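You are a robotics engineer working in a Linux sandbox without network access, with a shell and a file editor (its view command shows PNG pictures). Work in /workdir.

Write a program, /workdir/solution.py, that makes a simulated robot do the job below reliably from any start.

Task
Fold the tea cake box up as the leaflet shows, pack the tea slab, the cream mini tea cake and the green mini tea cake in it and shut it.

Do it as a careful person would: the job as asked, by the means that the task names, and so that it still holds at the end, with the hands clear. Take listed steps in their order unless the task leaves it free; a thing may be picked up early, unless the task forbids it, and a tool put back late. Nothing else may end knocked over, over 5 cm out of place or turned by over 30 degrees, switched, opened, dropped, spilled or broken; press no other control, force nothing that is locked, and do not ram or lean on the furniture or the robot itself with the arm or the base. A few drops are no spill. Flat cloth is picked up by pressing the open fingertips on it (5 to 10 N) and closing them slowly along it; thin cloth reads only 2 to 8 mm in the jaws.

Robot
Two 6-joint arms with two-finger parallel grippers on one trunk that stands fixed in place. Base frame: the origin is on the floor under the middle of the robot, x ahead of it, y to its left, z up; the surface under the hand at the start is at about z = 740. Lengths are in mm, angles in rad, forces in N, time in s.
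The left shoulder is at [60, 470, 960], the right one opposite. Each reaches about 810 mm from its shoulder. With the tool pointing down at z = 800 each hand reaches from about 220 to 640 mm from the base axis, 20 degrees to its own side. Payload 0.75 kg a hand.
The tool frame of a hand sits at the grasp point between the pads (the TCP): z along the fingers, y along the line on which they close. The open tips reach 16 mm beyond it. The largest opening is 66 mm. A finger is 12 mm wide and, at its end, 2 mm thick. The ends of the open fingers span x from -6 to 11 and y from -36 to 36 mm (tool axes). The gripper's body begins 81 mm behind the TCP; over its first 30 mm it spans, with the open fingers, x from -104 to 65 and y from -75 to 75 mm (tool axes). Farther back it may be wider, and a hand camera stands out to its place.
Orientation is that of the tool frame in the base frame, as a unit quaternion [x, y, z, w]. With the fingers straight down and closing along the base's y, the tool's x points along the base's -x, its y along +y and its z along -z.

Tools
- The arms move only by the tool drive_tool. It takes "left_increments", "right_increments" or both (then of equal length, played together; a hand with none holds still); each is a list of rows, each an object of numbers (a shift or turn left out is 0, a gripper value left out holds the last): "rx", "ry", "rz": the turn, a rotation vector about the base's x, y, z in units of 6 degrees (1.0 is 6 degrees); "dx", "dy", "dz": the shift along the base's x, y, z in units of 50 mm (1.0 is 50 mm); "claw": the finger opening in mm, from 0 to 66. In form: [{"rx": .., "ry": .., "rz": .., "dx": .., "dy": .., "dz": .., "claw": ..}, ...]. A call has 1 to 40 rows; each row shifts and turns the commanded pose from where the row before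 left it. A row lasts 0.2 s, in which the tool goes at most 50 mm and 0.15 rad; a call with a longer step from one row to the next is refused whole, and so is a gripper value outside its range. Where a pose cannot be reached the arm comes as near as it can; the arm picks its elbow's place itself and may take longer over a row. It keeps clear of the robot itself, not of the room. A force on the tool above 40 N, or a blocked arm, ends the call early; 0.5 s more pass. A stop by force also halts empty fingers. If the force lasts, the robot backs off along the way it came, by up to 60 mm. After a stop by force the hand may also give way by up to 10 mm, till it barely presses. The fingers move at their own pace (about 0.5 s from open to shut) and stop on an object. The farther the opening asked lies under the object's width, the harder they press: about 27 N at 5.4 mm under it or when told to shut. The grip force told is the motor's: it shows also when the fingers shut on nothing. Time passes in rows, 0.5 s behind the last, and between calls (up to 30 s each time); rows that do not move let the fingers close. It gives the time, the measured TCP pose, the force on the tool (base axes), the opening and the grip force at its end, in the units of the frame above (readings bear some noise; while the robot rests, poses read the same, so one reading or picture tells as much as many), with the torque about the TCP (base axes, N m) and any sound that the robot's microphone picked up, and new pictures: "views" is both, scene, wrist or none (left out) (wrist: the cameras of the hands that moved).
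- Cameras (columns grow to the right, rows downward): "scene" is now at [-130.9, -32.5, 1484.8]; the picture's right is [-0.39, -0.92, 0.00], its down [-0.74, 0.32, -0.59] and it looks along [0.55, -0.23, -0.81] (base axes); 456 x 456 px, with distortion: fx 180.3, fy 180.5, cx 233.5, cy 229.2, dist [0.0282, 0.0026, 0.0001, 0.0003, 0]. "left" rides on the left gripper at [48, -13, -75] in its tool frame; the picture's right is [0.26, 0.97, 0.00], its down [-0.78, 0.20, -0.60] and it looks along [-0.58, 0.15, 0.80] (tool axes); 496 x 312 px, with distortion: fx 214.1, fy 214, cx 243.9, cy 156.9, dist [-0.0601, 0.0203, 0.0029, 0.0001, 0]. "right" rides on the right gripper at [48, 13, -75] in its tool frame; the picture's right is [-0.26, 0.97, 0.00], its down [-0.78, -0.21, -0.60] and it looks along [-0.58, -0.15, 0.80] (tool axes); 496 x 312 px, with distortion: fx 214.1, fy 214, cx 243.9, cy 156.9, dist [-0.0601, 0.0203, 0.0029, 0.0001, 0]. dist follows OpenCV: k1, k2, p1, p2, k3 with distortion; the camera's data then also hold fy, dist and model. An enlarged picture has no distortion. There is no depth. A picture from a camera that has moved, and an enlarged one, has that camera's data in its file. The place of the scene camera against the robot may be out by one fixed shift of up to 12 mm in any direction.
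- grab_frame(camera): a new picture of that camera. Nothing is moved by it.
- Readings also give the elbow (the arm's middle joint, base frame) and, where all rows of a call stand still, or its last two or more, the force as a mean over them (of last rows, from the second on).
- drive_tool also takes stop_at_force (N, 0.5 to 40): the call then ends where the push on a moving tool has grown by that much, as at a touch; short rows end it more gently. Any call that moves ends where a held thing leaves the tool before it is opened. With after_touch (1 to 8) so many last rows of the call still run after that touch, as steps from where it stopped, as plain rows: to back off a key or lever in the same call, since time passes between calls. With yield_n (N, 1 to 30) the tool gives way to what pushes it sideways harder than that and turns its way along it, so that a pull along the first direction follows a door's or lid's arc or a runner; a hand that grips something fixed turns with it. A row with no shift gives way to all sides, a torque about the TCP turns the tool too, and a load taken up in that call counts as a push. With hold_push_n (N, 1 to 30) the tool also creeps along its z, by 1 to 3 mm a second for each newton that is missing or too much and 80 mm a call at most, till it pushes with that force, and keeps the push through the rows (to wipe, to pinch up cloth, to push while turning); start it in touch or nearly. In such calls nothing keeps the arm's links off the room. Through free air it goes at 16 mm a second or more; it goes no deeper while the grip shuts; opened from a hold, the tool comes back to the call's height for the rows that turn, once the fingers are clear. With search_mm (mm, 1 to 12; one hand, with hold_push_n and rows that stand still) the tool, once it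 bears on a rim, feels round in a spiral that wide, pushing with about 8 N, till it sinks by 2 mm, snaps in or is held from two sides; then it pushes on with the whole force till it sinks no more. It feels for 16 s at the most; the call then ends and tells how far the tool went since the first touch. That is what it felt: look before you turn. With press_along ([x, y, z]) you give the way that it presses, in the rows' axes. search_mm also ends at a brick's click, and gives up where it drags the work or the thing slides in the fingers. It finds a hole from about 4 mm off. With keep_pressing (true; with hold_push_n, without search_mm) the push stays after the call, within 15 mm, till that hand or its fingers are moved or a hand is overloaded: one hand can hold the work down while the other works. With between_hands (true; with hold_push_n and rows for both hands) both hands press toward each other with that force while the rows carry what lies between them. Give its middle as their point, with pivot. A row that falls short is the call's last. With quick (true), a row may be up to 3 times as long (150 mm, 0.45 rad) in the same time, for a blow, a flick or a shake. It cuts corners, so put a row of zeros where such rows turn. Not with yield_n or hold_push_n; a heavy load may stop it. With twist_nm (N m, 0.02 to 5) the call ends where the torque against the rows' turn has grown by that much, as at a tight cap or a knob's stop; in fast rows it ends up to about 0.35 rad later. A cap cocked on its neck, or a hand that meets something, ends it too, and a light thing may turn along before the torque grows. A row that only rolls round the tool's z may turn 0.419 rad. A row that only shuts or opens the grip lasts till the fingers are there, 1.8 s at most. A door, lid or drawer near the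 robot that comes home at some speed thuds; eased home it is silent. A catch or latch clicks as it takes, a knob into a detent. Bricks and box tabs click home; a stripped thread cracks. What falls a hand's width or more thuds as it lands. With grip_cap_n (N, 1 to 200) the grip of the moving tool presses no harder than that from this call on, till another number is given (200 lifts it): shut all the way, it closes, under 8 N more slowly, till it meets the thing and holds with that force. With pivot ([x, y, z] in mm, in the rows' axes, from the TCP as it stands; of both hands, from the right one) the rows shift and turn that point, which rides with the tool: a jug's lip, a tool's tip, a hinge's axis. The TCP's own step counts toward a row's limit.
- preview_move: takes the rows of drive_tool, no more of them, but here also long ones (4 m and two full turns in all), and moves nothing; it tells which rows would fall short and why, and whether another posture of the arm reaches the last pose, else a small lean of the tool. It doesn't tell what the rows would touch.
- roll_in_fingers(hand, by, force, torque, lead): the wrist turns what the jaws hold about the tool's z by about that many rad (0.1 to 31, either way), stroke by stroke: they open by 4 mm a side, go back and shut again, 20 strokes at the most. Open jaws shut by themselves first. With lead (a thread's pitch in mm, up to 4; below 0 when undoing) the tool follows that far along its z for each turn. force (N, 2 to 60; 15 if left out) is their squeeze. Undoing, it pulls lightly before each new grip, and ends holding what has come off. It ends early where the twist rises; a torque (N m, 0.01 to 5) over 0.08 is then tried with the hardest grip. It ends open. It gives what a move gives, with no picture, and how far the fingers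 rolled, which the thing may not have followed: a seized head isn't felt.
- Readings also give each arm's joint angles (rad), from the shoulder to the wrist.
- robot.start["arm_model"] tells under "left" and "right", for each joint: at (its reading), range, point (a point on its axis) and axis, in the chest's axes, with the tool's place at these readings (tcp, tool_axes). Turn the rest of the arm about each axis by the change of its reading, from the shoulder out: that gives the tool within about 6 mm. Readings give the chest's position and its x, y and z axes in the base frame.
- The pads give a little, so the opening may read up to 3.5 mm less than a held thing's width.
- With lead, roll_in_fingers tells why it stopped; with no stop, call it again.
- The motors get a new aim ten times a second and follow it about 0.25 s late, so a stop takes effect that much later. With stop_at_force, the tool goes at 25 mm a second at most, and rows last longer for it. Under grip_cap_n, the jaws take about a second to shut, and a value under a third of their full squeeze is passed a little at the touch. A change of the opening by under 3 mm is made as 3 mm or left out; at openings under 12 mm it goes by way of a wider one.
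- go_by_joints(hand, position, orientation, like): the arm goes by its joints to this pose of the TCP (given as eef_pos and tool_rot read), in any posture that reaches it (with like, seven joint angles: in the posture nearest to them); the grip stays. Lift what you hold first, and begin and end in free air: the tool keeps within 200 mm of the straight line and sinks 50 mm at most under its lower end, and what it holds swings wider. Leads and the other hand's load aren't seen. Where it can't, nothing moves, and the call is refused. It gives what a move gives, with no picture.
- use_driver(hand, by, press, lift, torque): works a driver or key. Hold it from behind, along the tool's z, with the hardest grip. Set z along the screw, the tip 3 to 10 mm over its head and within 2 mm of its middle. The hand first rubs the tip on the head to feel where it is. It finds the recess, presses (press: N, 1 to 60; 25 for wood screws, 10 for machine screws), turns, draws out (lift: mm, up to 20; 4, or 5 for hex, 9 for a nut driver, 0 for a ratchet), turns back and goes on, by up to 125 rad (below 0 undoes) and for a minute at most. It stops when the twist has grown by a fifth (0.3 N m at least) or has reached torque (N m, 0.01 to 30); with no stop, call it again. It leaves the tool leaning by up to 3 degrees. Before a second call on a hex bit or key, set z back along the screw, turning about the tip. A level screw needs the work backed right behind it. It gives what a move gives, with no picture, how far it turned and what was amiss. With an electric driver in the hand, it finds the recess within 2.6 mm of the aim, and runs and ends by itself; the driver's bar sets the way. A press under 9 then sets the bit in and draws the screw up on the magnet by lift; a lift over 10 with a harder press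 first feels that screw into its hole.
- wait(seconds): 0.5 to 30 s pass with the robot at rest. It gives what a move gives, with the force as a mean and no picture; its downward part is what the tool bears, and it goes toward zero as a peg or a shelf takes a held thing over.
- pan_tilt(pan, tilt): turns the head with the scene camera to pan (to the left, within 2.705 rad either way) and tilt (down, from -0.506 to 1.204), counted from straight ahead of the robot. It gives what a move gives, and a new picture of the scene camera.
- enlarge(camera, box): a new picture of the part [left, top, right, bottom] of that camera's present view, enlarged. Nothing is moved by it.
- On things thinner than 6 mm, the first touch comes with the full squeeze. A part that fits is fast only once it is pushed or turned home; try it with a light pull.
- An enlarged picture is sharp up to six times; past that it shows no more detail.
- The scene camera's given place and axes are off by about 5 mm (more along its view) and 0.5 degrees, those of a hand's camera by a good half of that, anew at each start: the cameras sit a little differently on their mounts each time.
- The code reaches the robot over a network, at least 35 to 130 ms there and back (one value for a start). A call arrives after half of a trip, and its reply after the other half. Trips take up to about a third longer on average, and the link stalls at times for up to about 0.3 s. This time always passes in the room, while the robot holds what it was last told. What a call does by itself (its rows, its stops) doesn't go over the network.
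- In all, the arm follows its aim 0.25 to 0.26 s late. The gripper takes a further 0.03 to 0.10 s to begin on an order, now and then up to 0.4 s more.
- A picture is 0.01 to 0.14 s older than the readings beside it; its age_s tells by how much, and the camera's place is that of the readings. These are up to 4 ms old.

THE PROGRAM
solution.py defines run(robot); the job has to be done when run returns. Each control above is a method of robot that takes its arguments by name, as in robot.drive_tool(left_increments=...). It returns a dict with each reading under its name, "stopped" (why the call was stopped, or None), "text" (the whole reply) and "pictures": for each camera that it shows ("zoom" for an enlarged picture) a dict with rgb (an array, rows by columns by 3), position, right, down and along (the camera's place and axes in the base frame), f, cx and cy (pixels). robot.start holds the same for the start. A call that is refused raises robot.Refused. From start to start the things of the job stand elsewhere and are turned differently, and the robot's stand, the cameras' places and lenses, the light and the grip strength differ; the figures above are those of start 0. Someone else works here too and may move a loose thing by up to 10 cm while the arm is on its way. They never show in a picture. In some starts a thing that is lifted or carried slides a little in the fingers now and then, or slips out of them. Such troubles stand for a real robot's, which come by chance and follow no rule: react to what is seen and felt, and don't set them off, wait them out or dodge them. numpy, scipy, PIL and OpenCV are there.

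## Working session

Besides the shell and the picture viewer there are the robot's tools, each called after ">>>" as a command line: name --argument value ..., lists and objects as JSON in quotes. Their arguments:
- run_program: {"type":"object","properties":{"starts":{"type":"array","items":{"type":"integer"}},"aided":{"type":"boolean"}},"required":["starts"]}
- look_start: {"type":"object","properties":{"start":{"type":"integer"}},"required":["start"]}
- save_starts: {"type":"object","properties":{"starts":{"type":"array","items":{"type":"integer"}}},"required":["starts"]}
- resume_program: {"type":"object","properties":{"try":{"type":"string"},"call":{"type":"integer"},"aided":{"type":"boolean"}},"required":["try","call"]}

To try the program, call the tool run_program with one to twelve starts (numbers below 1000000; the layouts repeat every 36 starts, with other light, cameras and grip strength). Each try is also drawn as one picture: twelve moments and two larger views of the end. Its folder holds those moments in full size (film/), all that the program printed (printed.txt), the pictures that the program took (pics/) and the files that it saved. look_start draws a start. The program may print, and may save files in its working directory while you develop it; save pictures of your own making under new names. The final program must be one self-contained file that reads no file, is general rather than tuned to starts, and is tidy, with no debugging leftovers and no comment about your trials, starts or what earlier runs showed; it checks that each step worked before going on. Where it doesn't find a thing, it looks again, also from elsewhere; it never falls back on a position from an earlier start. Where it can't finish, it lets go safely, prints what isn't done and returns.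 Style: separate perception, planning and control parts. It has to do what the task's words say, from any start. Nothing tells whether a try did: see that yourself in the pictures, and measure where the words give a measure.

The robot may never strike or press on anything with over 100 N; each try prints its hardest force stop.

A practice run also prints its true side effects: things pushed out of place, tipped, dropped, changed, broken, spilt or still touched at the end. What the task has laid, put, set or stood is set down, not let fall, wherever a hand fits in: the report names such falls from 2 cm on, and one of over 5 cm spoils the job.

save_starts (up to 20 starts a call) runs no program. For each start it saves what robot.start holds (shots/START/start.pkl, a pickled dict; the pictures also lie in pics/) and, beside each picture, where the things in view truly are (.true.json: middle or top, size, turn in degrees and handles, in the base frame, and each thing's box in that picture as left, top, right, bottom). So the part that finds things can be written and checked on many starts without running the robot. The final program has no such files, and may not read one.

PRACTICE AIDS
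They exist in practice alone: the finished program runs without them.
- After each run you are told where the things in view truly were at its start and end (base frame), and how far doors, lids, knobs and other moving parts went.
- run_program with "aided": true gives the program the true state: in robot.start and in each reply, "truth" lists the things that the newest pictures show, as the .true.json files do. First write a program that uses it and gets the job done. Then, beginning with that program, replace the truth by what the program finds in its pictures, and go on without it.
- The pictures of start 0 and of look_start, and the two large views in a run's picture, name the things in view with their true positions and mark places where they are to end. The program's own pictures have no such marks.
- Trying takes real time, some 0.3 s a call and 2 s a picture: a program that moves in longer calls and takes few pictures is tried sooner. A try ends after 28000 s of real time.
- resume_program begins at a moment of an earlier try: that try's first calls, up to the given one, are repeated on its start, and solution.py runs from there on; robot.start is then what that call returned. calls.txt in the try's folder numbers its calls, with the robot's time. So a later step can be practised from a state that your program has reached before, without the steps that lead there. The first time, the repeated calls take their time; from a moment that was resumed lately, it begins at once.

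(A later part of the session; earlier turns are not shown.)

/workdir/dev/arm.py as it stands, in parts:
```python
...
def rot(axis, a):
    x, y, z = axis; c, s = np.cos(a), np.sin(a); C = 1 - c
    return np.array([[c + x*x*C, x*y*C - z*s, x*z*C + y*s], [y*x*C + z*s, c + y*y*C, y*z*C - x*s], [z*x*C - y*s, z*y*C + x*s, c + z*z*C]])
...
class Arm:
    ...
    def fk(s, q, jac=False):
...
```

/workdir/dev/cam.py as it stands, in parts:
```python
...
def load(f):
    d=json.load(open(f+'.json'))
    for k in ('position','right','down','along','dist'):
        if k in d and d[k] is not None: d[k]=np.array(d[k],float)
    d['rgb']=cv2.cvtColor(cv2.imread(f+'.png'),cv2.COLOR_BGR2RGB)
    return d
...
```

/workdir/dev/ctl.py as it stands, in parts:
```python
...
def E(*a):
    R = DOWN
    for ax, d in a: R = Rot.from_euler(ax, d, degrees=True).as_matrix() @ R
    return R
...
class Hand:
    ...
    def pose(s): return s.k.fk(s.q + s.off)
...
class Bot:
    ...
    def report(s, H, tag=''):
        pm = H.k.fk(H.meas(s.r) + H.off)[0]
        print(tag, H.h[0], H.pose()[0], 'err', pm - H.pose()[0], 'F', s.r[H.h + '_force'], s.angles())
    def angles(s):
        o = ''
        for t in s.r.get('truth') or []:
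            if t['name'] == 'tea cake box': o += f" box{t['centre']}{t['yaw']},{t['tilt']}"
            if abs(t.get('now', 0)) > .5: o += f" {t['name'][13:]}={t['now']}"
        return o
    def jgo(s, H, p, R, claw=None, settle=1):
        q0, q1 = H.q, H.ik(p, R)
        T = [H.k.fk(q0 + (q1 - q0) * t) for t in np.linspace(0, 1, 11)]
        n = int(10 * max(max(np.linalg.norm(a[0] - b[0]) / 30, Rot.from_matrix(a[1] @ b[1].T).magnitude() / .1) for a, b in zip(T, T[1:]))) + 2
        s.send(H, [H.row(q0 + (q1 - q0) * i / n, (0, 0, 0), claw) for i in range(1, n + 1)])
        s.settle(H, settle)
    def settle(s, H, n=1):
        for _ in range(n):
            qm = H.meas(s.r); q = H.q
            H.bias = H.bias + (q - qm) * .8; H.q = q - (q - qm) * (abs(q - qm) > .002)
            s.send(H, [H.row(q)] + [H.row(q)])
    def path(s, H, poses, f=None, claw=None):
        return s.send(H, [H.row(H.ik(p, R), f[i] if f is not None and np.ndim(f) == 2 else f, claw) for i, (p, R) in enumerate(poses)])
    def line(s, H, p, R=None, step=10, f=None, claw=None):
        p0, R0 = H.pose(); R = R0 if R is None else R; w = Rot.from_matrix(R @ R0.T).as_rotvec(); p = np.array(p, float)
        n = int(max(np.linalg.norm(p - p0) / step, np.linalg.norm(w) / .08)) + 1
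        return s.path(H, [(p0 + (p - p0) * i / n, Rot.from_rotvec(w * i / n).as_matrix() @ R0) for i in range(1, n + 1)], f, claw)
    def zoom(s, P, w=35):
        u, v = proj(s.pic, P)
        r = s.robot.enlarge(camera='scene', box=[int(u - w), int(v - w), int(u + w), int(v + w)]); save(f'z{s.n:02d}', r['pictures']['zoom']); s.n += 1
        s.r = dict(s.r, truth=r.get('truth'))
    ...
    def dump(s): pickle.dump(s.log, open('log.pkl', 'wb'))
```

```bash
cd /workdir; cat dev/e5.py; cat dev/cam.py; cat dev/fit0.py; cat dev/m.py
```

```text
def run(robot):
    b = Bot(robot); L, R = b.L, b.R
    b.pic = robot.pan_tilt(pan=0.15, tilt=0.95)['pictures']['scene']
    c = np.array([394.5, 105.5, 740]); Rb = rot((0, 0, 1), np.radians(-3))
    W = lambda *p: c + Rb @ p
    Rh = Rb @ E(('z', 90), ('x', 42))
    tip = np.array([2.5, 0, 16])
    b.jgo(R, W(0, -45, 40) - Rh @ tip, Rh, claw=66, settle=1)
    b.line(R, W(0, -45, 7) - Rh @ tip, step=5)
    b.line(R, R.pose()[0], f=(0, 0, -8)); b.line(R, R.pose()[0], f=(0, 0, -16)); b.report(R)
    Rh = Rb @ E(('x', -12))
    tip = np.array([2.5, 32, 16])
    for x, y0, r, F in ((0, 172, 100, 4), (-120, 124, 61, 3)):
        b.jgo(L, W(x, y0 + 20, 70) - Rh @ tip, Rh, claw=66, settle=0)
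        b.line(L, W(x, y0 + 13, 12) - Rh @ tip, step=15); b.settle(L, 1)
        b.line(L, W(x, y0 + 10, 0) - Rh @ tip, step=3, f=(0, 0, -1)); b.wrist(L)
        b.line(L, W(x, y0, 0) - Rh @ tip, step=2, f=(0, -2, -1)); b.line(L, W(x, y0, 0) - Rh @ tip, f=(0, -F, -1)); b.report(L, 'in')
        for a0 in range(0, 60, 10):
            A = np.radians(np.linspace(a0, a0 + 10, 6)[1:])
            b.path(L, [(W(x, y0 - r + r * np.cos(a), r * np.sin(a)) - Rh @ tip, Rh) for a in A], [(0, -F * np.cos(a), -F * np.sin(a)) for a in A]); b.report(L, f'arc {a0 + 10}')
        b.zoom(W(0, 120, 20)); b.wrist(L)
        b.line(L, L.pose()[0] + [0, 0, 10], f=(0, 0, 0)); b.line(L, L.pose()[0] + [0, 70, 10]); b.report(L, 'off'); b.wrist(L)
        b.r = robot.wait(seconds=5); print(b.angles())
    b.zoom(W(0, 120, 20))
    b.dump()
import numpy as np, cv2, json
def load(f):
    d=json.load(open(f+'.json'))
    for k in ('position','right','down','along','dist'):
        if k in d and d[k] is not None: d[k]=np.array(d[k],float)
    d['rgb']=cv2.cvtColor(cv2.imread(f+'.png'),cv2.COLOR_BGR2RGB)
    return d
def proj(p,P):
    d=np.asarray(P,float)-p['position']
    z=d@p['along']; x=d@p['right']/z; y=d@p['down']/z
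    if p.get('dist') is not None:
        k1,k2,p1,p2,k3=p['dist']; r2=x*x+y*y; s=1+k1*r2+k2*r2*r2+k3*r2**3
        x,y=x*s+2*p1*x*y+p2*(r2+2*x*x), y*s+p1*(r2+2*y*y)+2*p2*x*y
    return np.stack([p['cx']+p['f']*x,p['cy']+p.get('fy',p['f'])*y],-1)
def ortho(p,c,yaw,ur,vr,z,s):
    u=np.arange(ur[0],ur[1],1/s); v=np.arange(vr[0],vr[1],1/s)
    V,U=np.meshgrid(v,u)
    a=np.radians(yaw)
    P=np.stack([c[0]+U*np.cos(a)-V*np.sin(a),c[1]+U*np.sin(a)+V*np.cos(a),np.full_like(U,z)],-1)
    m=proj(p,P).astype(np.float32)
    return cv2.remap(p['rgb'],m[...,0],m[...,1],cv2.INTER_CUBIC)
import sys; sys.path.insert(0,'/workdir/dev')
from cam import *
from scipy.spatial.transform import Rotation as Rot
from scipy.optimize import least_squares
from scipy.ndimage import map_coordinates
half=[(0,172),(36,172),(37.5,175),(69.5,175),(71,172),(91.3,172),(94.3,123.5),(94.3,117.5),(97.7,117.5),None,(100.5,117.5),(100.5,124),(135.5,124),(145.3,104.5),(145.3,64),(147,64),(147,-64),(145.3,-64),(145.3,-101),(135.5,-120.5),(100.5,-120.5),None,(92.7,-123.5),(100.3,-125.5),(109.5,-131.5),(117,-140.5),(126,-153.5),(134.5,-169),(134.5,-216.5),(92.7,-233),(92.7,-240),(87.5,-240),(75.5,-281),(0,-281)]
segs=[]
for s in (1,-1):
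    for a,b in zip(half[:-1],half[1:]):
        if a and b: segs.append(((s*a[0],a[1]),(s*b[0],b[1]),s))
    q=[(35,58.2),(72,58.2),(72,63),(35,63),(35,58.2)]
    for a,b in zip(q[:-1],q[1:]): segs.append(((s*a[0],a[1]),(s*b[0],b[1]),s))
    q=[(97.7,117.5),(97.7,66),(100.5,66),(100.5,117.5)]
    for a,b in zip(q[:-1],q[1:]): segs.append(((s*a[0],a[1]),(s*b[0],b[1]),s))
    q=[(100.5,-117),(100.5,-66),(97.2,-66),(97.2,-117)]
    for a,b in zip(q[:-1],q[1:]): segs.append(((s*a[0],a[1]),(s*b[0],b[1]),s))
P=[];N=[]
for a,b,s in segs:
    a=np.array(a);b=np.array(b);L=np.linalg.norm(b-a)
    if L<4: continue
    t=(b-a)/L;n=np.array([-t[1],t[0]])*s
    for f in (np.arange(int(L/3)+1)+.5)/(int(L/3)+1): P.append([*(a+(b-a)*f),2.8]);N.append([*n,0])
P=np.array(P);N=np.array(N)
def moved(p,x,c):
    R=Rot.from_rotvec(x[3:]); q=dict(p)
    q['position']=R.apply(p['position']-c)+c+x[:3]
    for k in ('right','down','along'): q[k]=R.apply(p[k])
    return q
def fit(p,c,box,x0=None):
    Rb=Rot.from_euler('z',box[2],degrees=True)
    W=Rb.apply(P)+[box[0],box[1],740]; Nw=Rb.apply(N)
    im=p['rgb'].astype(np.float32)
    f=cv2.GaussianBlur(im[...,0]-im[...,2],(0,0),0.7); dark=cv2.dilate((cv2.morphologyEx((im.sum(2)<240).astype(np.uint8),cv2.MORPH_OPEN,np.ones((9,9)))),np.ones((7,7)))
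    best=None
    rng=np.random.default_rng(0)
    for tr in range(25):
        x=np.r_[rng.normal(0,4,3),rng.normal(0,.03,3)]*(tr>0)
        for w in (25,18,12,8,5,3,3):
            q=moved(p,x,c); uv=proj(q,W); n=proj(q,W+Nw*.5)-uv
            T=proj(q,W+np.cross(Nw,[0,0,1])*.5)-uv; T/=np.linalg.norm(T,axis=1)[:,None]; n=n-(n*T).sum(1)[:,None]*T; n/=np.linalg.norm(n,axis=1)[:,None]
            ok=(uv[:,0]>3)&(uv[:,0]<492)&(uv[:,1]>3)&(uv[:,1]<308)&((W-q['position'])@q['along']>30)
            s=np.arange(-w,w+.1,.5); S=uv[:,None]+s[None,:,None]*n[:,None]
            g=map_coordinates(f,[S[...,1],S[...,0]],order=1,mode='nearest'); dk=map_coordinates(dark,[S[...,1],S[...,0]],order=0,mode='nearest')
            d=g[:,:-2]-g[:,2:]; d[dk[:,1:-1]>0]=0
            j=d.argmax(1); ok&=d.max(1)>9
            tg=uv+s[1:-1][j][:,None]*n
            if ok.sum()<20: break
            r=least_squares(lambda y:np.r_[((proj(moved(p,y,c),W[ok])-tg[ok])*n[ok]).sum(1),y[:3]/10,y[3:]/.1],x,loss='cauchy',f_scale=max(w/6,.5),x_scale=[1,1,1,.01,.01,.01]); x=r.x
        else:
            sc=(abs(r.fun[:-6])<.7).sum()
            if best is None or sc>best[0]: best=(sc,x,ok.sum())
    return best,W
if __name__=='__main__':
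    import pickle
    log=pickle.load(open('log.pkl','rb'))
    for k in [0,1,2,3,5,6,7,8,10,11,12,13,15,16,17,18]:
        h='left' if k<10 else 'right'
        p=load(f'w{k:02d}'); R=Rot.from_quat(log[k][h+'_tool_rot']); c=np.array(log[k][h+'_eef_pos'])+R.apply([0,0,16])
        (sc,x,n),W=fit(p,c,(393.7,103.8,-3.0))
        print(k,h,sc,n,'dp',np.round(x[:3],1),'dr',np.round(np.degrees(x[3:]),1),'tool',np.round(np.degrees(R.inv().apply(x[3:])),1),log[k][h+'_joint angles'])
        im=cv2.cvtColor(p['rgb'],cv2.COLOR_RGB2BGR)
        for q,col in ((p,(0,0,255)),(moved(p,x,c),(255,0,0))):
            for u in proj(q,W): 
                if abs(u).max()<1000: cv2.circle(im,tuple(np.round(u).astype(int)),1,col,-1)
        cv2.imwrite(f'/tmp/f{k:02d}.png',im)
#!/usr/bin/env python3
import sys, cv2, numpy as np
# m.py cols scale files...
cols=int(sys.argv[1]); sc=float(sys.argv[2]); fs=sys.argv[3:]
ims=[]
for f in fs:
    im=cv2.imread(f)
    if im is None: continue
    if sc!=1: im=cv2.resize(im,None,fx=sc,fy=sc,interpolation=cv2.INTER_CUBIC if sc>1 else cv2.INTER_AREA)
    cv2.putText(im,'/'.join(f.split('/')[-1:])[:-4],(3,12),0,0.45,(0,255,255),1,cv2.LINE_AA)
    ims.append(im)
h=max(i.shape[0] for i in ims); w=max(i.shape[1] for i in ims)
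rows=(len(ims)+cols-1)//cols
out=np.zeros((rows*h,cols*w,3),np.uint8)
for k,i in enumerate(ims): out[k//cols*h:k//cols*h+i.shape[0],k%cols*w:k%cols*w+i.shape[1]]=i
cv2.imwrite('/tmp/a.png',out); print(out.shape)
```

View /workdir/start0/pics/000_scene.png

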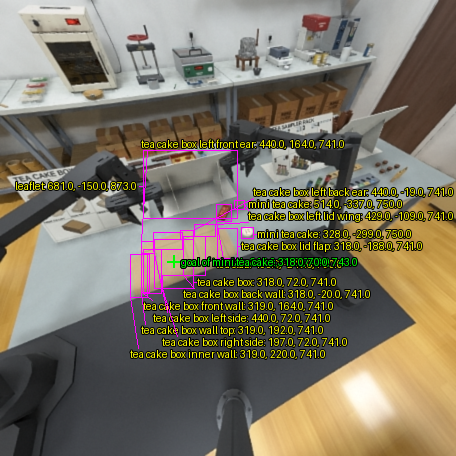

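```bash
cd /workdir; ls runs/013_start5 runs/013_start5/film; cat runs/013_start5/printed.txt | cut -c1-260; python3 - <<'E'
import json
for s in (5,):
    d=json.load(open(f'shots/{s}/pics/000_scene.true.json'))
    for t in (d if isinstance(d,list) else d.get('things',d)): print(t)
E
```

```text
runs/013_start5:
calls.txt
film
film.png
log.pkl
pics
printed.txt
solution.py
z00.json
z00.png
z01.json
z01.png
z02.json
z02.png
z03.json
z03.png
z04.json
z04.png
z05.json
z05.png
z06.json
z06.png
z07.json
z07.png
z08.json
z08.png

runs/013_start5/film:
00_0s.png
01_1s.png
02_7s.png
03_15s.png
04_20s.png
05_26s.png
06_39s.png
07_45s.png
08_51s.png
09_57s.png
10_66s.png
11_67s.png
 r [391.7  51.7 760.6] err [0.8 1.  0.4] F [-3.4, -7.9, 22.2]  box[394.0, 106.0, 741.0]177.0,0
in l [404.5 249.2 762.3] err [2.  2.7 0.4] F [-4.7, 10.0, 10.5]  box[394.0, 106.0, 741.0]177.0,0
arc 10 l [404.5 247.7 779.7] err [ 1.1  0.4 -1.4] F [-0.4, 5.0, -3.5]  box[394.0, 106.0, 741.0]177.0,0 inner wall=2.6 wall top=3.1 front wall=5.5
arc 20 l [404.2 243.2 796.5] err [ 1.3  1.3 -2.3] F [1.3, 4.0, -3.5]  box[394.0, 106.0, 741.0]177.0,0 inner wall=6.2 wall top=7.1 front wall=10.9
arc 30 l [403.8 235.8 812.3] err [-3.1 -7.4 -1.1] F [-0.2, 1.9, -2.7]  box[394.0, 106.0, 741.0]177.0,0
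arc 40 l [403.3 225.8 826.6] err [-2.8 -6.9 -2.1] F [-0.9, 0.9, -3.3]  box[394.0, 106.0, 741.0]177.0,0
arc 50 l [402.7 213.5 838.9] err [-2.8 -5.3 -2.3] F [-1.1, 2.2, -4.0]  box[394.0, 106.0, 741.0]177.0,0
arc 60 l [401.9 199.3 848.9] err [-2.6 -3.8 -3.4] F [-1.8, 2.2, -2.7]  box[394.0, 106.0, 741.0]177.0,0
off l [401.9 269.3 868.9] err [ 2.2 -1.3  0.4] F [5.9, -3.3, -1.6]  box[394.0, 106.0, 741.0]177.0,0
 box[395.0, 106.0, 741.0]177.0,0
in l [282.2 207.5 762.3] err [2.2 1.8 0.7] F [-1.9, 9.1, 11.9]  box[395.0, 106.0, 741.0]177.0,0
arc 10 l [282.1 206.6 772.9] err [ 1.3 -0.8 -0.5] F [-0.3, 3.7, -4.5]  box[395.0, 106.0, 741.0]178.0,0 right front ear=8.7
arc 20 l [282.  203.9 783.2] err [ 1.4 -0.5  0.7] F [-0.3, 5.1, -3.6]  box[395.0, 106.0, 741.0]178.0,0 right front ear=20.0
arc 30 l [281.8 199.4 792.8] err [ 1.6 -0.4  1. ] F [-0.5, 4.6, -1.7]  box[395.0, 106.0, 741.0]178.0,0 right front ear=30.5
arc 40 l [281.4 193.3 801.5] err [2.  0.4 0.1] F [-1.6, 5.4, -1.3]  box[395.0, 106.0, 741.0]178.0,0 right front ear=39.8
arc 50 l [281.  185.8 809. ] err [2.1 0.3 0.5] F [-0.9, 3.5, -0.8]  box[395.0, 106.0, 741.0]178.0,0 right front ear=50.4
arc 60 l [280.6 177.1 815.1] err [2.4 0.2 0.8] F [0.0, 4.5, 0.0]  box[395.0, 106.0, 741.0]178.0,0 right front ear=60.8
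off l [280.6 247.1 835.1] err [ 1.9 -1.2  2.6] F [4.3, -3.1, -2.8]  box[395.0, 106.0, 741.0]178.0,0 right front ear=27.1
 box[395.0, 106.0, 741.0]178.0,0 right front ear=27.1
{'name': 'tea cake box', 'centre': [394.0, 104.0, 741.0], 'size': [193.0, 133.0, 3.0], 'yaw': 177.0, 'tilt': 0, 'foot_top_z': [740.0, 743.0], 'box': [172, 188, 204, 227]}
{'name': 'tea slab', 'centre': [381.0, -268.0, 750.0], 'size': [100.0, 46.0, 20.0], 'yaw': 155.0, 'tilt': 0, 'foot_top_z': [740.0, 760.0], 'box': [264, 186, 278, 208]}
{'name': 'tea cake box inside', 'top': [393.0, 102.0, 743.0], 'size': [166.0, 96.0], 'yaw': 177.0}
{'name': 'mini tea cake', 'centre': [490.0, -294.0, 750.0], 'size': [56.0, 56.0, 21.0], 'yaw': -36.0, 'tilt': 0, 'foot_top_z': [740.0, 761.0], 'box': [265, 172, 277, 183]}
{'name': 'mini tea cake', 'centre': [350.0, -437.0, 750.0], 'size': [56.0, 56.0, 21.0], 'yaw': 154.0, 'tilt': 0, 'foot_top_z': [740.0, 761.0], 'box': [303, 191, 317, 203]}
{'name': 'tea cake box back wall', 'centre': [389.0, 12.0, 741.0], 'moves': 'turns', 'axis': [-1.0, 0.05, 0.0], 'pivot': [390.0, 37.0, 741.0], 'now': -0.0, 'shut_open': [90.0, 0.0], 'box': [202, 187, 216, 224]}
{'name': 'tea cake box right back ear', 'centre': [268.0, 19.0, 741.0], 'handles': [[271.0, -3.0, 741.0]], 'moves': 'turns', 'axis': [-1.0, 0.05, 0.0], 'pivot': [268.0, 47.0, 741.0], 'now': 0.0, 'shut_open': [90.0, 0.0], 'box': [203, 223, 218, 234]}
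{'name': 'tea cake box right side', 'centre': [272.0, 110.0, 741.0], 'moves': 'turns', 'axis': [0.05, 1.0, 0.0], 'pivot': [297.0, 109.0, 741.0], 'now': 0.0, 'shut_open': [90.0, 0.0], 'box': [172, 224, 204, 238]}
{'name': 'tea cake box lid', 'centre': [385.0, -74.0, 741.0], 'moves': 'turns', 'axis': [-1.0, 0.05, 0.0], 'pivot': [388.0, -13.0, 741.0], 'now': -0.0, 'shut_open': [90.0, 0.0], 'box': [214, 185, 245, 222]}
{'name': 'tea cake box right lid wing', 'centre': [274.0, -71.0, 741.0], 'handles': [[258.0, -83.0, 741.0]], 'moves': 'turns', 'axis': [0.05, 1.0, 0.0], 'pivot': [293.0, -70.0, 741.0], 'now': 0.0, 'shut_open': [90.0, 0.0], 'box': [218, 219, 243, 229]}
{'name': 'tea cake box front wall', 'centre': [398.0, 196.0, 741.0], 'moves': 'turns', 'axis': [1.0, -0.05, 0.0], 'pivot': [397.0, 170.0, 741.0], 'now': -0.0, 'shut_open': [90.0, 0.0], 'box': [159, 190, 173, 228]}
{'name': 'tea cake box right front ear', 'centre': [277.0, 202.0, 741.0], 'handles': [[282.0, 225.0, 741.0]], 'moves': 'turns', 'axis': [1.0, -0.05, 0.0], 'pivot': [275.0, 173.0, 741.0], 'now': -0.0, 'shut_open': [90.0, 0.0], 'box': [158, 228, 173, 238]}
{'name': 'tea cake box left back ear', 'centre': [510.0, 7.0, 741.0], 'handles': [[499.0, -14.0, 741.0]], 'moves': 'turns', 'axis': [-1.0, 0.05, 0.0], 'pivot': [512.0, 35.0, 741.0], 'now': 0.0, 'shut_open': [90.0, 0.0], 'box': [201, 179, 214, 188]}
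{'name': 'tea cake box left side', 'centre': [515.0, 98.0, 741.0], 'moves': 'turns', 'axis': [-0.05, -1.0, 0.0], 'pivot': [490.0, 99.0, 741.0], 'now': 0.0, 'shut_open': [90.0, 0.0], 'box': [174, 180, 202, 190]}
{'name': 'tea cake box wall top', 'centre': [400.0, 224.0, 741.0], 'moves': 'turns', 'axis': [1.0, -0.05, 0.0], 'pivot': [399.0, 220.0, 741.0], 'now': -0.0, 'shut_open': [90.0, 0.0], 'box': [158, 192, 162, 228]}
{'name': 'tea cake box left lid wing', 'centre': [495.0, -83.0, 741.0], 'handles': [[510.0, -95.0, 741.0]], 'moves': 'turns', 'axis': [-0.05, -1.0, 0.0], 'pivot': [477.0, -79.0, 741.0], 'now': 0.0, 'shut_open': [90.0, 0.0], 'box': [214, 179, 238, 187]}
```

```bash
cd /workdir; python3 dev/m.py 3 1 runs/013_start5/z0[0-8].png; ls start0 start0/pics pics; cat runs/013_start5/calls.txt | head -5 | cut -c1-300
```

```text
(1368, 1488, 3)
pics:

start0:
pics

start0/pics:
000_left.json
000_left.png
000_right.json
000_right.png
000_scene.json
000_scene.png
1 1.3 s pan_tilt
2 7.2 s drive_tool
3 8.1 s drive_tool
4 10.1 s drive_tool
5 10.9 s drive_tool
```

View /tmp/a.png

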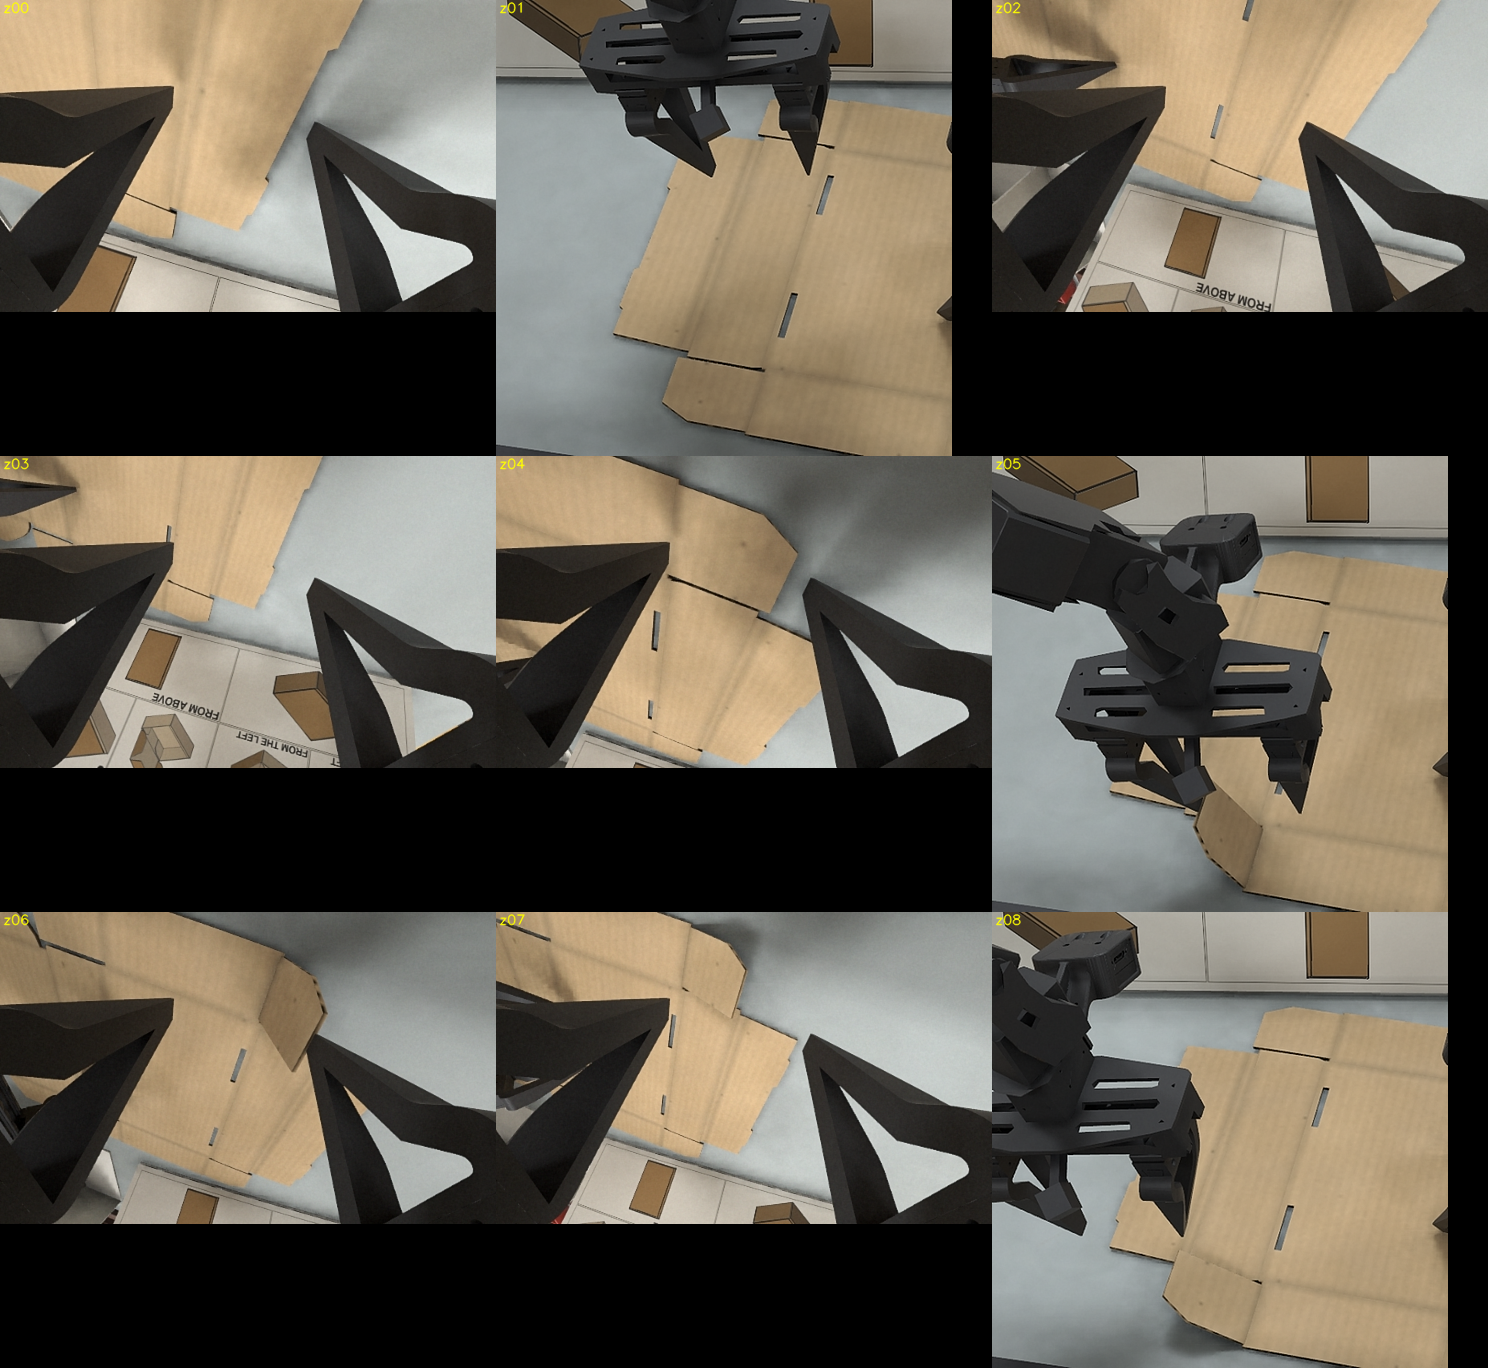

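```bash
cd /workdir; cat > dev/e6.py <<'E'
def run(robot):
    b = Bot(robot); L, R = b.L, b.R
    b.pic = robot.pan_tilt(pan=0.15, tilt=0.95)['pictures']['scene']
    c = np.array([394.5, 105.5, 740]); Rb = rot((0, 0, 1), np.radians(-3))
    W = lambda *p: c + Rb @ p
    Rh = Rb @ E(('z', 90), ('x', 42))
    tip = np.array([2.5, 0, 16])
    b.jgo(R, W(-20, -25, 40) - Rh @ tip, Rh, claw=66, settle=1)
    b.line(R, W(-20, -25, 7) - Rh @ tip, step=5)
    b.line(R, R.pose()[0], f=(0, 0, -8)); b.line(R, R.pose()[0], f=(0, 0, -16)); b.report(R)
    Rh = Rb @ E(('x', -12))
    tip = np.array([2.5, 32, 16])
    x, y0, r, F = -120, 124, 61, 3
    P = lambda a, r: W(x, 63 + r * np.cos(np.radians(a)), r * np.sin(np.radians(a))) - Rh @ tip
    b.jgo(L, W(x, y0 + 20, 70) - Rh @ tip, Rh, claw=66, settle=0)
    b.line(L, W(x, y0 + 13, 12) - Rh @ tip, step=15); b.settle(L, 1)
    b.line(L, W(x, y0 + 10, 0) - Rh @ tip, step=3, f=(0, 0, -1))
    b.line(L, W(x, y0, 0) - Rh @ tip, step=2, f=(0, -2, -1)); b.line(L, W(x, y0, 0) - Rh @ tip, f=(0, -F, -1)); b.report(L, 'in')
    A = np.linspace(0, 45, 16)[1:]
    b.path(L, [(P(a, r), Rh) for a in A], [(0, -F * np.cos(np.radians(a)), -F * np.sin(np.radians(a))) for a in A]); b.report(L, 'arc45')
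    b.line(L, P(45, 75), f=(0, 0, 0)); b.line(L, P(3, 75)); b.report(L, 'off')
    b.line(L, P(3, 57), step=5); b.report(L, 'under')
    a0 = 3
    for a1, a2 in ((60, 10), (90, 30), (120, 55), (150, 80), (170, 100)):
        b.path(L, [(P(a, np.interp(a, [0, 60], [57, 48])), Rh) for a in np.linspace(a0, a1, 20)]); b.report(L, f'arc{a1}')
        b.path(L, [(P(a, np.interp(a, [0, 60], [57, 48])), Rh) for a in np.linspace(a1, a2, 15)]); b.report(L, f'back{a2}')
        a0 = a2
    b.line(L, L.pose()[0] + [0, 60, 40]); b.report(L, 'off')
    for i in range(2):
        b.r = robot.wait(seconds=10); print(b.angles())
    b.zoom(W(0, 120, 20))
    b.dump()
E
cat dev/arm.py dev/ctl.py dev/e6.py > solution.py
```

```text
(no output)
```

>>> run_program --starts '[5]' --aided true

```text
start 5: the program ran to its end; ended at 93 s after 30 calls; force stops 0; side effects: cake box is still touched; picture: runs/014_start5/film.png
truly, at the start (base frame, mm): tea cake box middle [394.0, 104.0, 741.0], turned 177.0 degrees; tea slab middle [381.0, -268.0, 750.0], turned 155.0 degrees; tea cake box inside top [393.0, 102.0, 743.0], turned 177.0 degrees; mini tea cake middle [490.0, -294.0, 750.0], turned -36.0 degrees; mini tea cake middle [350.0, -437.0, 750.0], turned 154.0 degrees; tea cake box back wall middle [389.0, 12.0, 741.0], turned to -0.0 degrees (shut 90.0, open 0.0); tea cake box right back ear middle [268.0, 19.0, 741.0], turned to 0.0 degrees (shut 90.0, open 0.0); tea cake box right side middle [272.0, 110.0, 741.0], turned to 0.0 degrees (shut 90.0, open 0.0); tea cake box lid middle [385.0, -74.0, 741.0], turned to -0.0 degrees (shut 90.0, open 0.0); tea cake box right lid wing middle [274.0, -71.0, 741.0], turned to 0.0 degrees (shut 90.0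, open 0.0); tea cake box front wall middle [398.0, 196.0, 741.0], turned to -0.0 degrees (shut 90.0, open 0.0); tea cake box right front ear middle [277.0, 202.0, 741.0], turned to -0.0 degrees (shut 90.0, open 0.0); tea cake box left back ear middle [510.0, 7.0, 741.0], turned to 0.0 degrees (shut 90.0, open 0.0); tea cake box left side middle [515.0, 98.0, 741.0], turned to 0.0 degrees (shut 90.0, open 0.0); tea cake box wall top middle [400.0, 224.0, 741.0], turned to -0.0 degrees (shut 90.0, open 0.0); tea cake box left lid wing middle [495.0, -83.0, 741.0], turned to 0.0 degrees (shut 90.0, open 0.0)
truly, at the end (base frame, mm): tea cake box middle [394.0, 107.0, 741.0], turned 178.0 degrees; tea slab middle [381.0, -268.0, 750.0], turned 155.0 degrees; tea cake box inside top [394.0, 105.0, 743.0], turned 178.0 degrees; mini tea cake middle [490.0, -294.0, 750.0], turned -36.0 degrees; mini tea cake middle [350.0, -437.0, 750.0], turned 154.0 degrees; tea cake box back wall middle [390.0, 15.0, 741.0], turned to 0.1 degrees (shut 90.0, open 0.0); tea cake box right front ear middle [275.0, 173.0, 771.0], turned to 93.4 degrees (shut 90.0, open 0.0); tea cake box right side middle [273.0, 112.0, 742.0], turned to 0.1 degrees (shut 90.0, open 0.0); tea cake box right back ear middle [269.0, 21.0, 742.0], turned to 0.2 degrees (shut 90.0, open 0.0); tea cake box front wall middle [398.0, 198.0, 742.0], turned to -0.0 degrees (shut 90.0, open 0.0); tea cake box left side middle [516.0, 102.0, 742.0], turned to 0.1 degrees (shut 90.0, open 0.0); tea cake box lid middle [387.0, -71.0, 742.0], turned to -0.1 degrees (shut 90.0, open 0.0); tea cake box wall top middle [399.0, 227.0, 742.0], turned to -0.0 degrees (shut 90.0, open 0.0); tea cake box left back ear middle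 [512.0, 10.0, 742.0], turned to 0.1 degrees (shut 90.0, open 0.0); tea cake box inner wall middle [400.0, 255.0, 742.0], turned to -0.0 degrees (shut 90.0, open 0.0); tea cake box right lid wing middle [276.0, -70.0, 742.0], turned to 0.0 degrees (shut 90.0, open 0.0)
truly, parts that move: tea cake box back wall turns from 90 (shut) to 0 (open) degrees: -0 at the start, -0 to 0.1 on the way, 0.1 at the end; tea cake box right back ear turns from 90 (shut) to 0 (open) degrees: 0 at the start, 0 to 0.2 on the way, 0.2 at the end; tea cake box right side turns from 90 (shut) to 0 (open) degrees: 0 at the start, -0.1 to 0.5 on the way, 0.1 at the end; tea cake box lid turns from 90 (shut) to 0 (open) degrees: -0 at the start, -0.1 to -0 on the way, -0.1 at the end; tea cake box right lid wing turns from 90 (shut) to 0 (open) degrees: 0 at the start, 0 to 0 on the way, 0 at the end; tea cake box front wall turns from 90 (shut) to 0 (open) degrees: -0 at the start, -0 to -0 on the way, -0 at the end; tea cake box right front ear turns from 90 (shut) to 0 (open) degrees: -0 at the start, -0 to 172 on the way, 93.4 at the end; tea cake box left back ear turns from 90 (shut) to 0 (open) degrees: 0 at the start, 0 to 0.1 on the way, 0.1 at the end
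 r [372.8  72.7 760.6] err [0.1 1.4 0.3] F [-1.0, -4.9, 20.8]  box[394.0, 106.0, 741.0]177.0,0
in l [282.2 207.5 762.3] err [1.2 8.4 0.5] F [-6.7, 18.7, 22.0]  box[394.0, 107.0, 741.0]177.0,0
arc45 l [281.3 189.7 805.4] err [-0.7 -3.7 -0.4] F [0.1, 1.0, -3.8]  box[394.0, 106.0, 741.0]178.0,0 right front ear=6.9
off l [282.9 221.4 766.2] err [-1.4  0.5 -0.6] F [1.1, -1.9, 2.9]  box[394.0, 107.0, 741.0]178.0,0 right front ear=6.9
under l [282.  203.5 765.3] err [-0.3  2.4 -2.5] F [-1.9, 5.8, 1.5]  box[394.0, 107.0, 741.0]178.0,0 right front ear=5.6
arc60 l [280.3 170.6 803.9] err [1.2 0.  0.2] F [-3.1, 4.0, 1.0]  box[394.0, 107.0, 741.0]178.0,0 right front ear=65.3
back10 l [281.9 201.2 771.9] err [-1.   0.4 -1.3] F [-0.5, -1.8, 2.1]  box[394.0, 107.0, 741.0]178.0,0 right front ear=30.9
arc90 l [279.  146.6 810.3] err [ 1.1  1.4 -2.6] F [-2.9, 6.6, 0.4]  box[394.0, 107.0, 741.0]178.0,0 right front ear=92.7
back30 l [281.4 192.  788.6] err [ 0.   0.4 -0.1] F [0.2, -1.7, 2.9]  box[394.0, 107.0, 741.0]178.0,0 right front ear=45.8
arc120 l [277.7 122.7 803.9] err [ 1.   0.6 -4.1] F [-2.7, 5.3, 1.4]  box[394.0, 107.0, 741.0]178.0,0 right front ear=127.3
back55 l [280.5 174.6 802.2] err [ 0.4 -1.3 -0.5] F [2.4, -5.7, -2.3]  box[394.0, 107.0, 741.0]178.0,0 right front ear=64.5
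arc150 l [276.8 105.1 786.3] err [ 1.5  0.7 -4. ] F [-2.4, 5.7, 1.9]  box[394.0, 107.0, 741.0]178.0,0 right front ear=158.2
back80 l [279.4 155.  809.6] err [ 1.1 -0.8 -2.2] F [2.5, -4.3, -2.5]  box[394.0, 107.0, 741.0]178.0,0 right front ear=84.8
arc170 l [276.5  99.4 770.6] err [1.6 1.7 1. ] F [-5.6, 12.9, 16.9]  box[394.0, 107.0, 741.0]178.0,0 right front ear=172.0
back100 l [278.6 138.3 809.6] err [ 1.4 -0.9 -3.1] F [2.4, -5.6, -2.1]  box[394.0, 107.0, 741.0]178.0,0 right front ear=106.6
off l [278.6 198.3 849.6] err [ 3.2 -1.9  1. ] F [3.2, -4.4, -2.1]  box[394.0, 107.0, 741.0]178.0,0 right front ear=93.4
 box[394.0, 107.0, 741.0]178.0,0 right front ear=93.4
 box[394.0, 107.0, 741.0]178.0,0 right front ear=93.4
```

```bash
cd /workdir
python3 - <<'E'
import pickle,sys,numpy as np
sys.path.insert(0,'dev')
from arm import *
np.set_printoptions(precision=2,suppress=True,linewidth=200)
log=pickle.load(open('runs/014_start5/log.pkl','rb'))
KP = np.array([69, 230, 225, 70, 40, 10.])
A=Arm('left')
for e in log:
    if e['h']!='left': continue
    r=e['r']; p,R,J,P=A.fk(e['qm'],True); J=J.copy(); J[:3]/=1000
    tau=J.T@np.r_[r['left_force'],r['left_torque']]
    ang=[t['now'] for t in r.get('truth',[]) if t['name'].endswith('right front ear')]
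    print(ang,p.round(0),'tau',tau,'kp',-KP*(e['qs']-e['qm']),'lean',e['lean'])
E
```

```text
[-0.0] [280. 228. 840.] tau [-0.15  0.08 -1.44  0.06 -0.85  0.01] kp [ 0.4  -3.65 -0.72  0.36  0.75  0.  ] lean [-1. -1.  1.  1. -1. -1.]
[-0.0] [279. 224. 781.] tau [-0.38 -0.89 -0.47 -0.06 -0.08 -0.  ] kp [-0.84 -9.92  4.51  1.06  0.33 -0.15] lean [ 1.   1.   0.4  1.  -1.  -1. ]
[-0.0] [282. 220. 774.] tau [ 0.12  0.28  1.77 -0.12  0.88 -0.01] kp [-0.67 -8.77  7.64  1.77 -0.03 -0.23] lean [ 1.  1. -1. -1. -1.  1.]
[-0.0] [282. 218. 763.] tau [-0.53 -1.73  1.92 -0.27  1.23  0.08] kp [-0.92 -9.58  7.14  1.49  0.35 -0.22] lean [ 1.  1. -1.  1. -1. -1.]
[-0.0] [283. 218. 763.] tau [-2.53 -3.    5.2  -1.    2.82  0.19] kp [ -2.89 -10.92  10.93   1.25   0.44  -0.29] lean [ 1.  1. -1. -1.  1.  1.]
[-0.0] [283. 216. 763.] tau [-2.66 -3.23  4.94 -1.06  2.76  0.19] kp [ -2.84 -10.19   9.76   0.58   0.67  -0.16] lean [ 1.  1. -1. -1.  1.  1.]
[6.9] [281. 186. 805.] tau [-0.28  1.44  1.09 -0.12  0.15  0.03] kp [-0.53 -2.5   5.33  0.93  0.05 -0.13] lean [ 1. -1. -1. -1.  1.  1.]
[6.9] [282. 199. 815.] tau [ 0.16  0.28 -1.3   0.23 -0.82  0.07] kp [ 0.09 -2.69  1.19  0.91  0.1  -0.1 ] lean [-1. -1.  1. -1.  1. -1.]
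[6.9] [282. 222. 766.] tau [ 0.18 -1.33 -1.42  0.11 -0.35 -0.03] kp [ 0.03 -8.42  3.01  1.4   0.22 -0.21] lean [-1.  1.  1.  1. -1. -1.]
[5.6] [282. 206. 763.] tau [-0.74  0.69  2.33 -0.4   0.93 -0.03] kp [-0.97 -6.67  5.95  0.53  0.32 -0.08] lean [ 1.  1. -1. -1.  1.  1.]
[65.3] [282. 171. 804.] tau [ 0.02  0.39  1.89 -0.07  0.92  0.02] kp [-0.75 -6.76  6.38  0.79 -0.11 -0.14] lean [ 1.    0.33 -1.   -1.    1.    1.  ]
[30.9] [281. 202. 771.] tau [ 0.54 -0.83 -0.74  0.2  -0.03  0.  ] kp [ 0.17 -7.6   2.    0.41  0.33 -0.06] lean [-1.  1.  1.  1. -1. -1.]
[92.7] [280. 148. 808.] tau [-0.52  0.85  2.75 -0.32  1.22 -0.01] kp [-0.92 -6.75  6.18  0.88 -0.01 -0.17] lean [ 1.  1. -1. -1.  1.  1.]
[45.8] [281. 192. 788.] tau [ 0.35 -1.18 -1.11  0.14 -0.18 -0.02] kp [ 0.03 -8.2   1.4   0.27  0.54 -0.02] lean [-1.  1.  1.  1. -1. -1.]
[127.3] [279. 123. 800.] tau [-0.17  0.37  2.1  -0.24  1.08 -0.05] kp [-0.71 -5.75  5.76  0.56 -0.03 -0.09] lean [ 1.    1.   -1.   -1.    0.34  1.  ]
[64.5] [281. 173. 802.] tau [ 0.58  0.01 -1.9   0.25 -0.91 -0.02] kp [ 0.36 -2.24  0.84 -0.15  0.29  0.09] lean [-1. -1.  1.  1. -1. -1.]
[158.2] [278. 106. 782.] tau [-0.33  0.36  2.18 -0.21  1.18 -0.03] kp [-0.54 -6.38  6.76 -0.46 -0.26  0.03] lean [ 1.    1.   -1.   -0.05 -1.    1.  ]
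[84.8] [281. 154. 807.] tau [ 0.14  0.29 -1.4   0.15 -0.79  0.03] kp [ 0.07 -1.44  1.48  0.53  0.   -0.06] lean [-1. -1.  1.  1. -1. -1.]
[172.0] [278. 101. 772.] tau [-0.8  -4.08  2.49 -0.42  2.59  0.06] kp [-0.74 -9.22  6.52 -0.87  0.46  0.12] lean [ 1.    1.   -1.    1.   -1.   -0.85]
[106.6] [280. 137. 806.] tau [ 0.41 -0.08 -1.96  0.23 -1.06  0.01] kp [ 0.12 -0.56  0.67  0.12 -0.02  0.02] lean [-1.   -1.    1.    1.   -0.23 -1.  ]
[93.4] [282. 196. 851.] tau [ 0.04  0.09 -1.68  0.2  -1.04  0.05] kp [-0.05 -1.88 -0.86  0.33  0.18  0.02] lean [-1.   -1.    1.    0.94  1.   -1.  ]
```

```bash
cd /workdir; python3 - <<'E'
import json,glob
for s in range(12):
    T={}
    for f in glob.glob(f'shots/{s}/pics/*.true.json'):
        d=json.load(open(f))
        for t in (d if isinstance(d,list) else d.get('things',d)):
            if 'tea cake box ' in t['name']: continue
            T[(t['name'],tuple(t.get('centre',t.get('top'))))]=t
    print(s,' | '.join(f"{k[0][-9:]} {int(k[1][0])},{int(k[1][1])} {t.get('yaw')}" for k,t in sorted(T.items())))
E
python3 dev/m.py 4 1 $(for s in 0 1 2 3 4 5 6 7 8 9 10 11; do echo shots/$s/pics/000_scene.png; done)
```

```text
0 leaflet 681,-150 90.0 |  tea cake 328,-299 177.0 |  tea cake 514,-337 97.0 |  cake box 318,72 180.0 | tea slab 495,-240 -43.0
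1  tea cake 320,-108 -62.0 |  tea cake 542,-185 -139.0 |  cake box 455,257 142.0 | tea slab 436,-70 70.0
2  tea cake 412,-170 -122.0 |  tea cake 465,-300 -17.0 |  cake box 491,216 165.0 | tea slab 582,-244 73.0
3  tea cake 396,-168 -106.0 |  tea cake 418,-305 19.0 |  cake box 415,174 158.0 | tea slab 553,-247 -30.0
4  tea cake 323,-350 165.0 |  tea cake 359,-229 10.0 |  cake box 359,79 -150.0 | tea slab 457,-324 -74.0
5  tea cake 350,-437 154.0 |  tea cake 490,-294 -36.0 |  cake box 394,104 177.0 | tea slab 381,-268 155.0
6  tea cake 354,-275 87.0 |  tea cake 441,-216 14.0 |  cake box 417,109 154.0 | tea slab 578,-226 -85.0
7  tea cake 374,-105 113.0 |  tea cake 472,-234 89.0 |  cake box 488,251 154.0 | tea slab 592,-128 126.0
8  tea cake 311,-215 135.0 |  tea cake 356,-328 5.0 |  cake box 343,135 179.0 | tea slab 426,-229 161.0
9 mple tube 528,-660 -90.0 | ing block 500,-720 -90.0 |  tea cake 388,-219 121.0 |  tea cake 609,-146 171.0 |  cake box 495,193 165.0 | tea slab 622,-257 -94.0
10  tea cake 336,-123 90.0 |  tea cake 364,-249 -134.0 |  cake box 325,216 -165.0 | tea slab 450,-114 -164.0
11  tea cake 407,-229 10.0 |  tea cake 532,-381 -172.0 |  cake box 444,122 161.0 | tea slab 574,-230 118.0
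(1368, 1824, 3)
```

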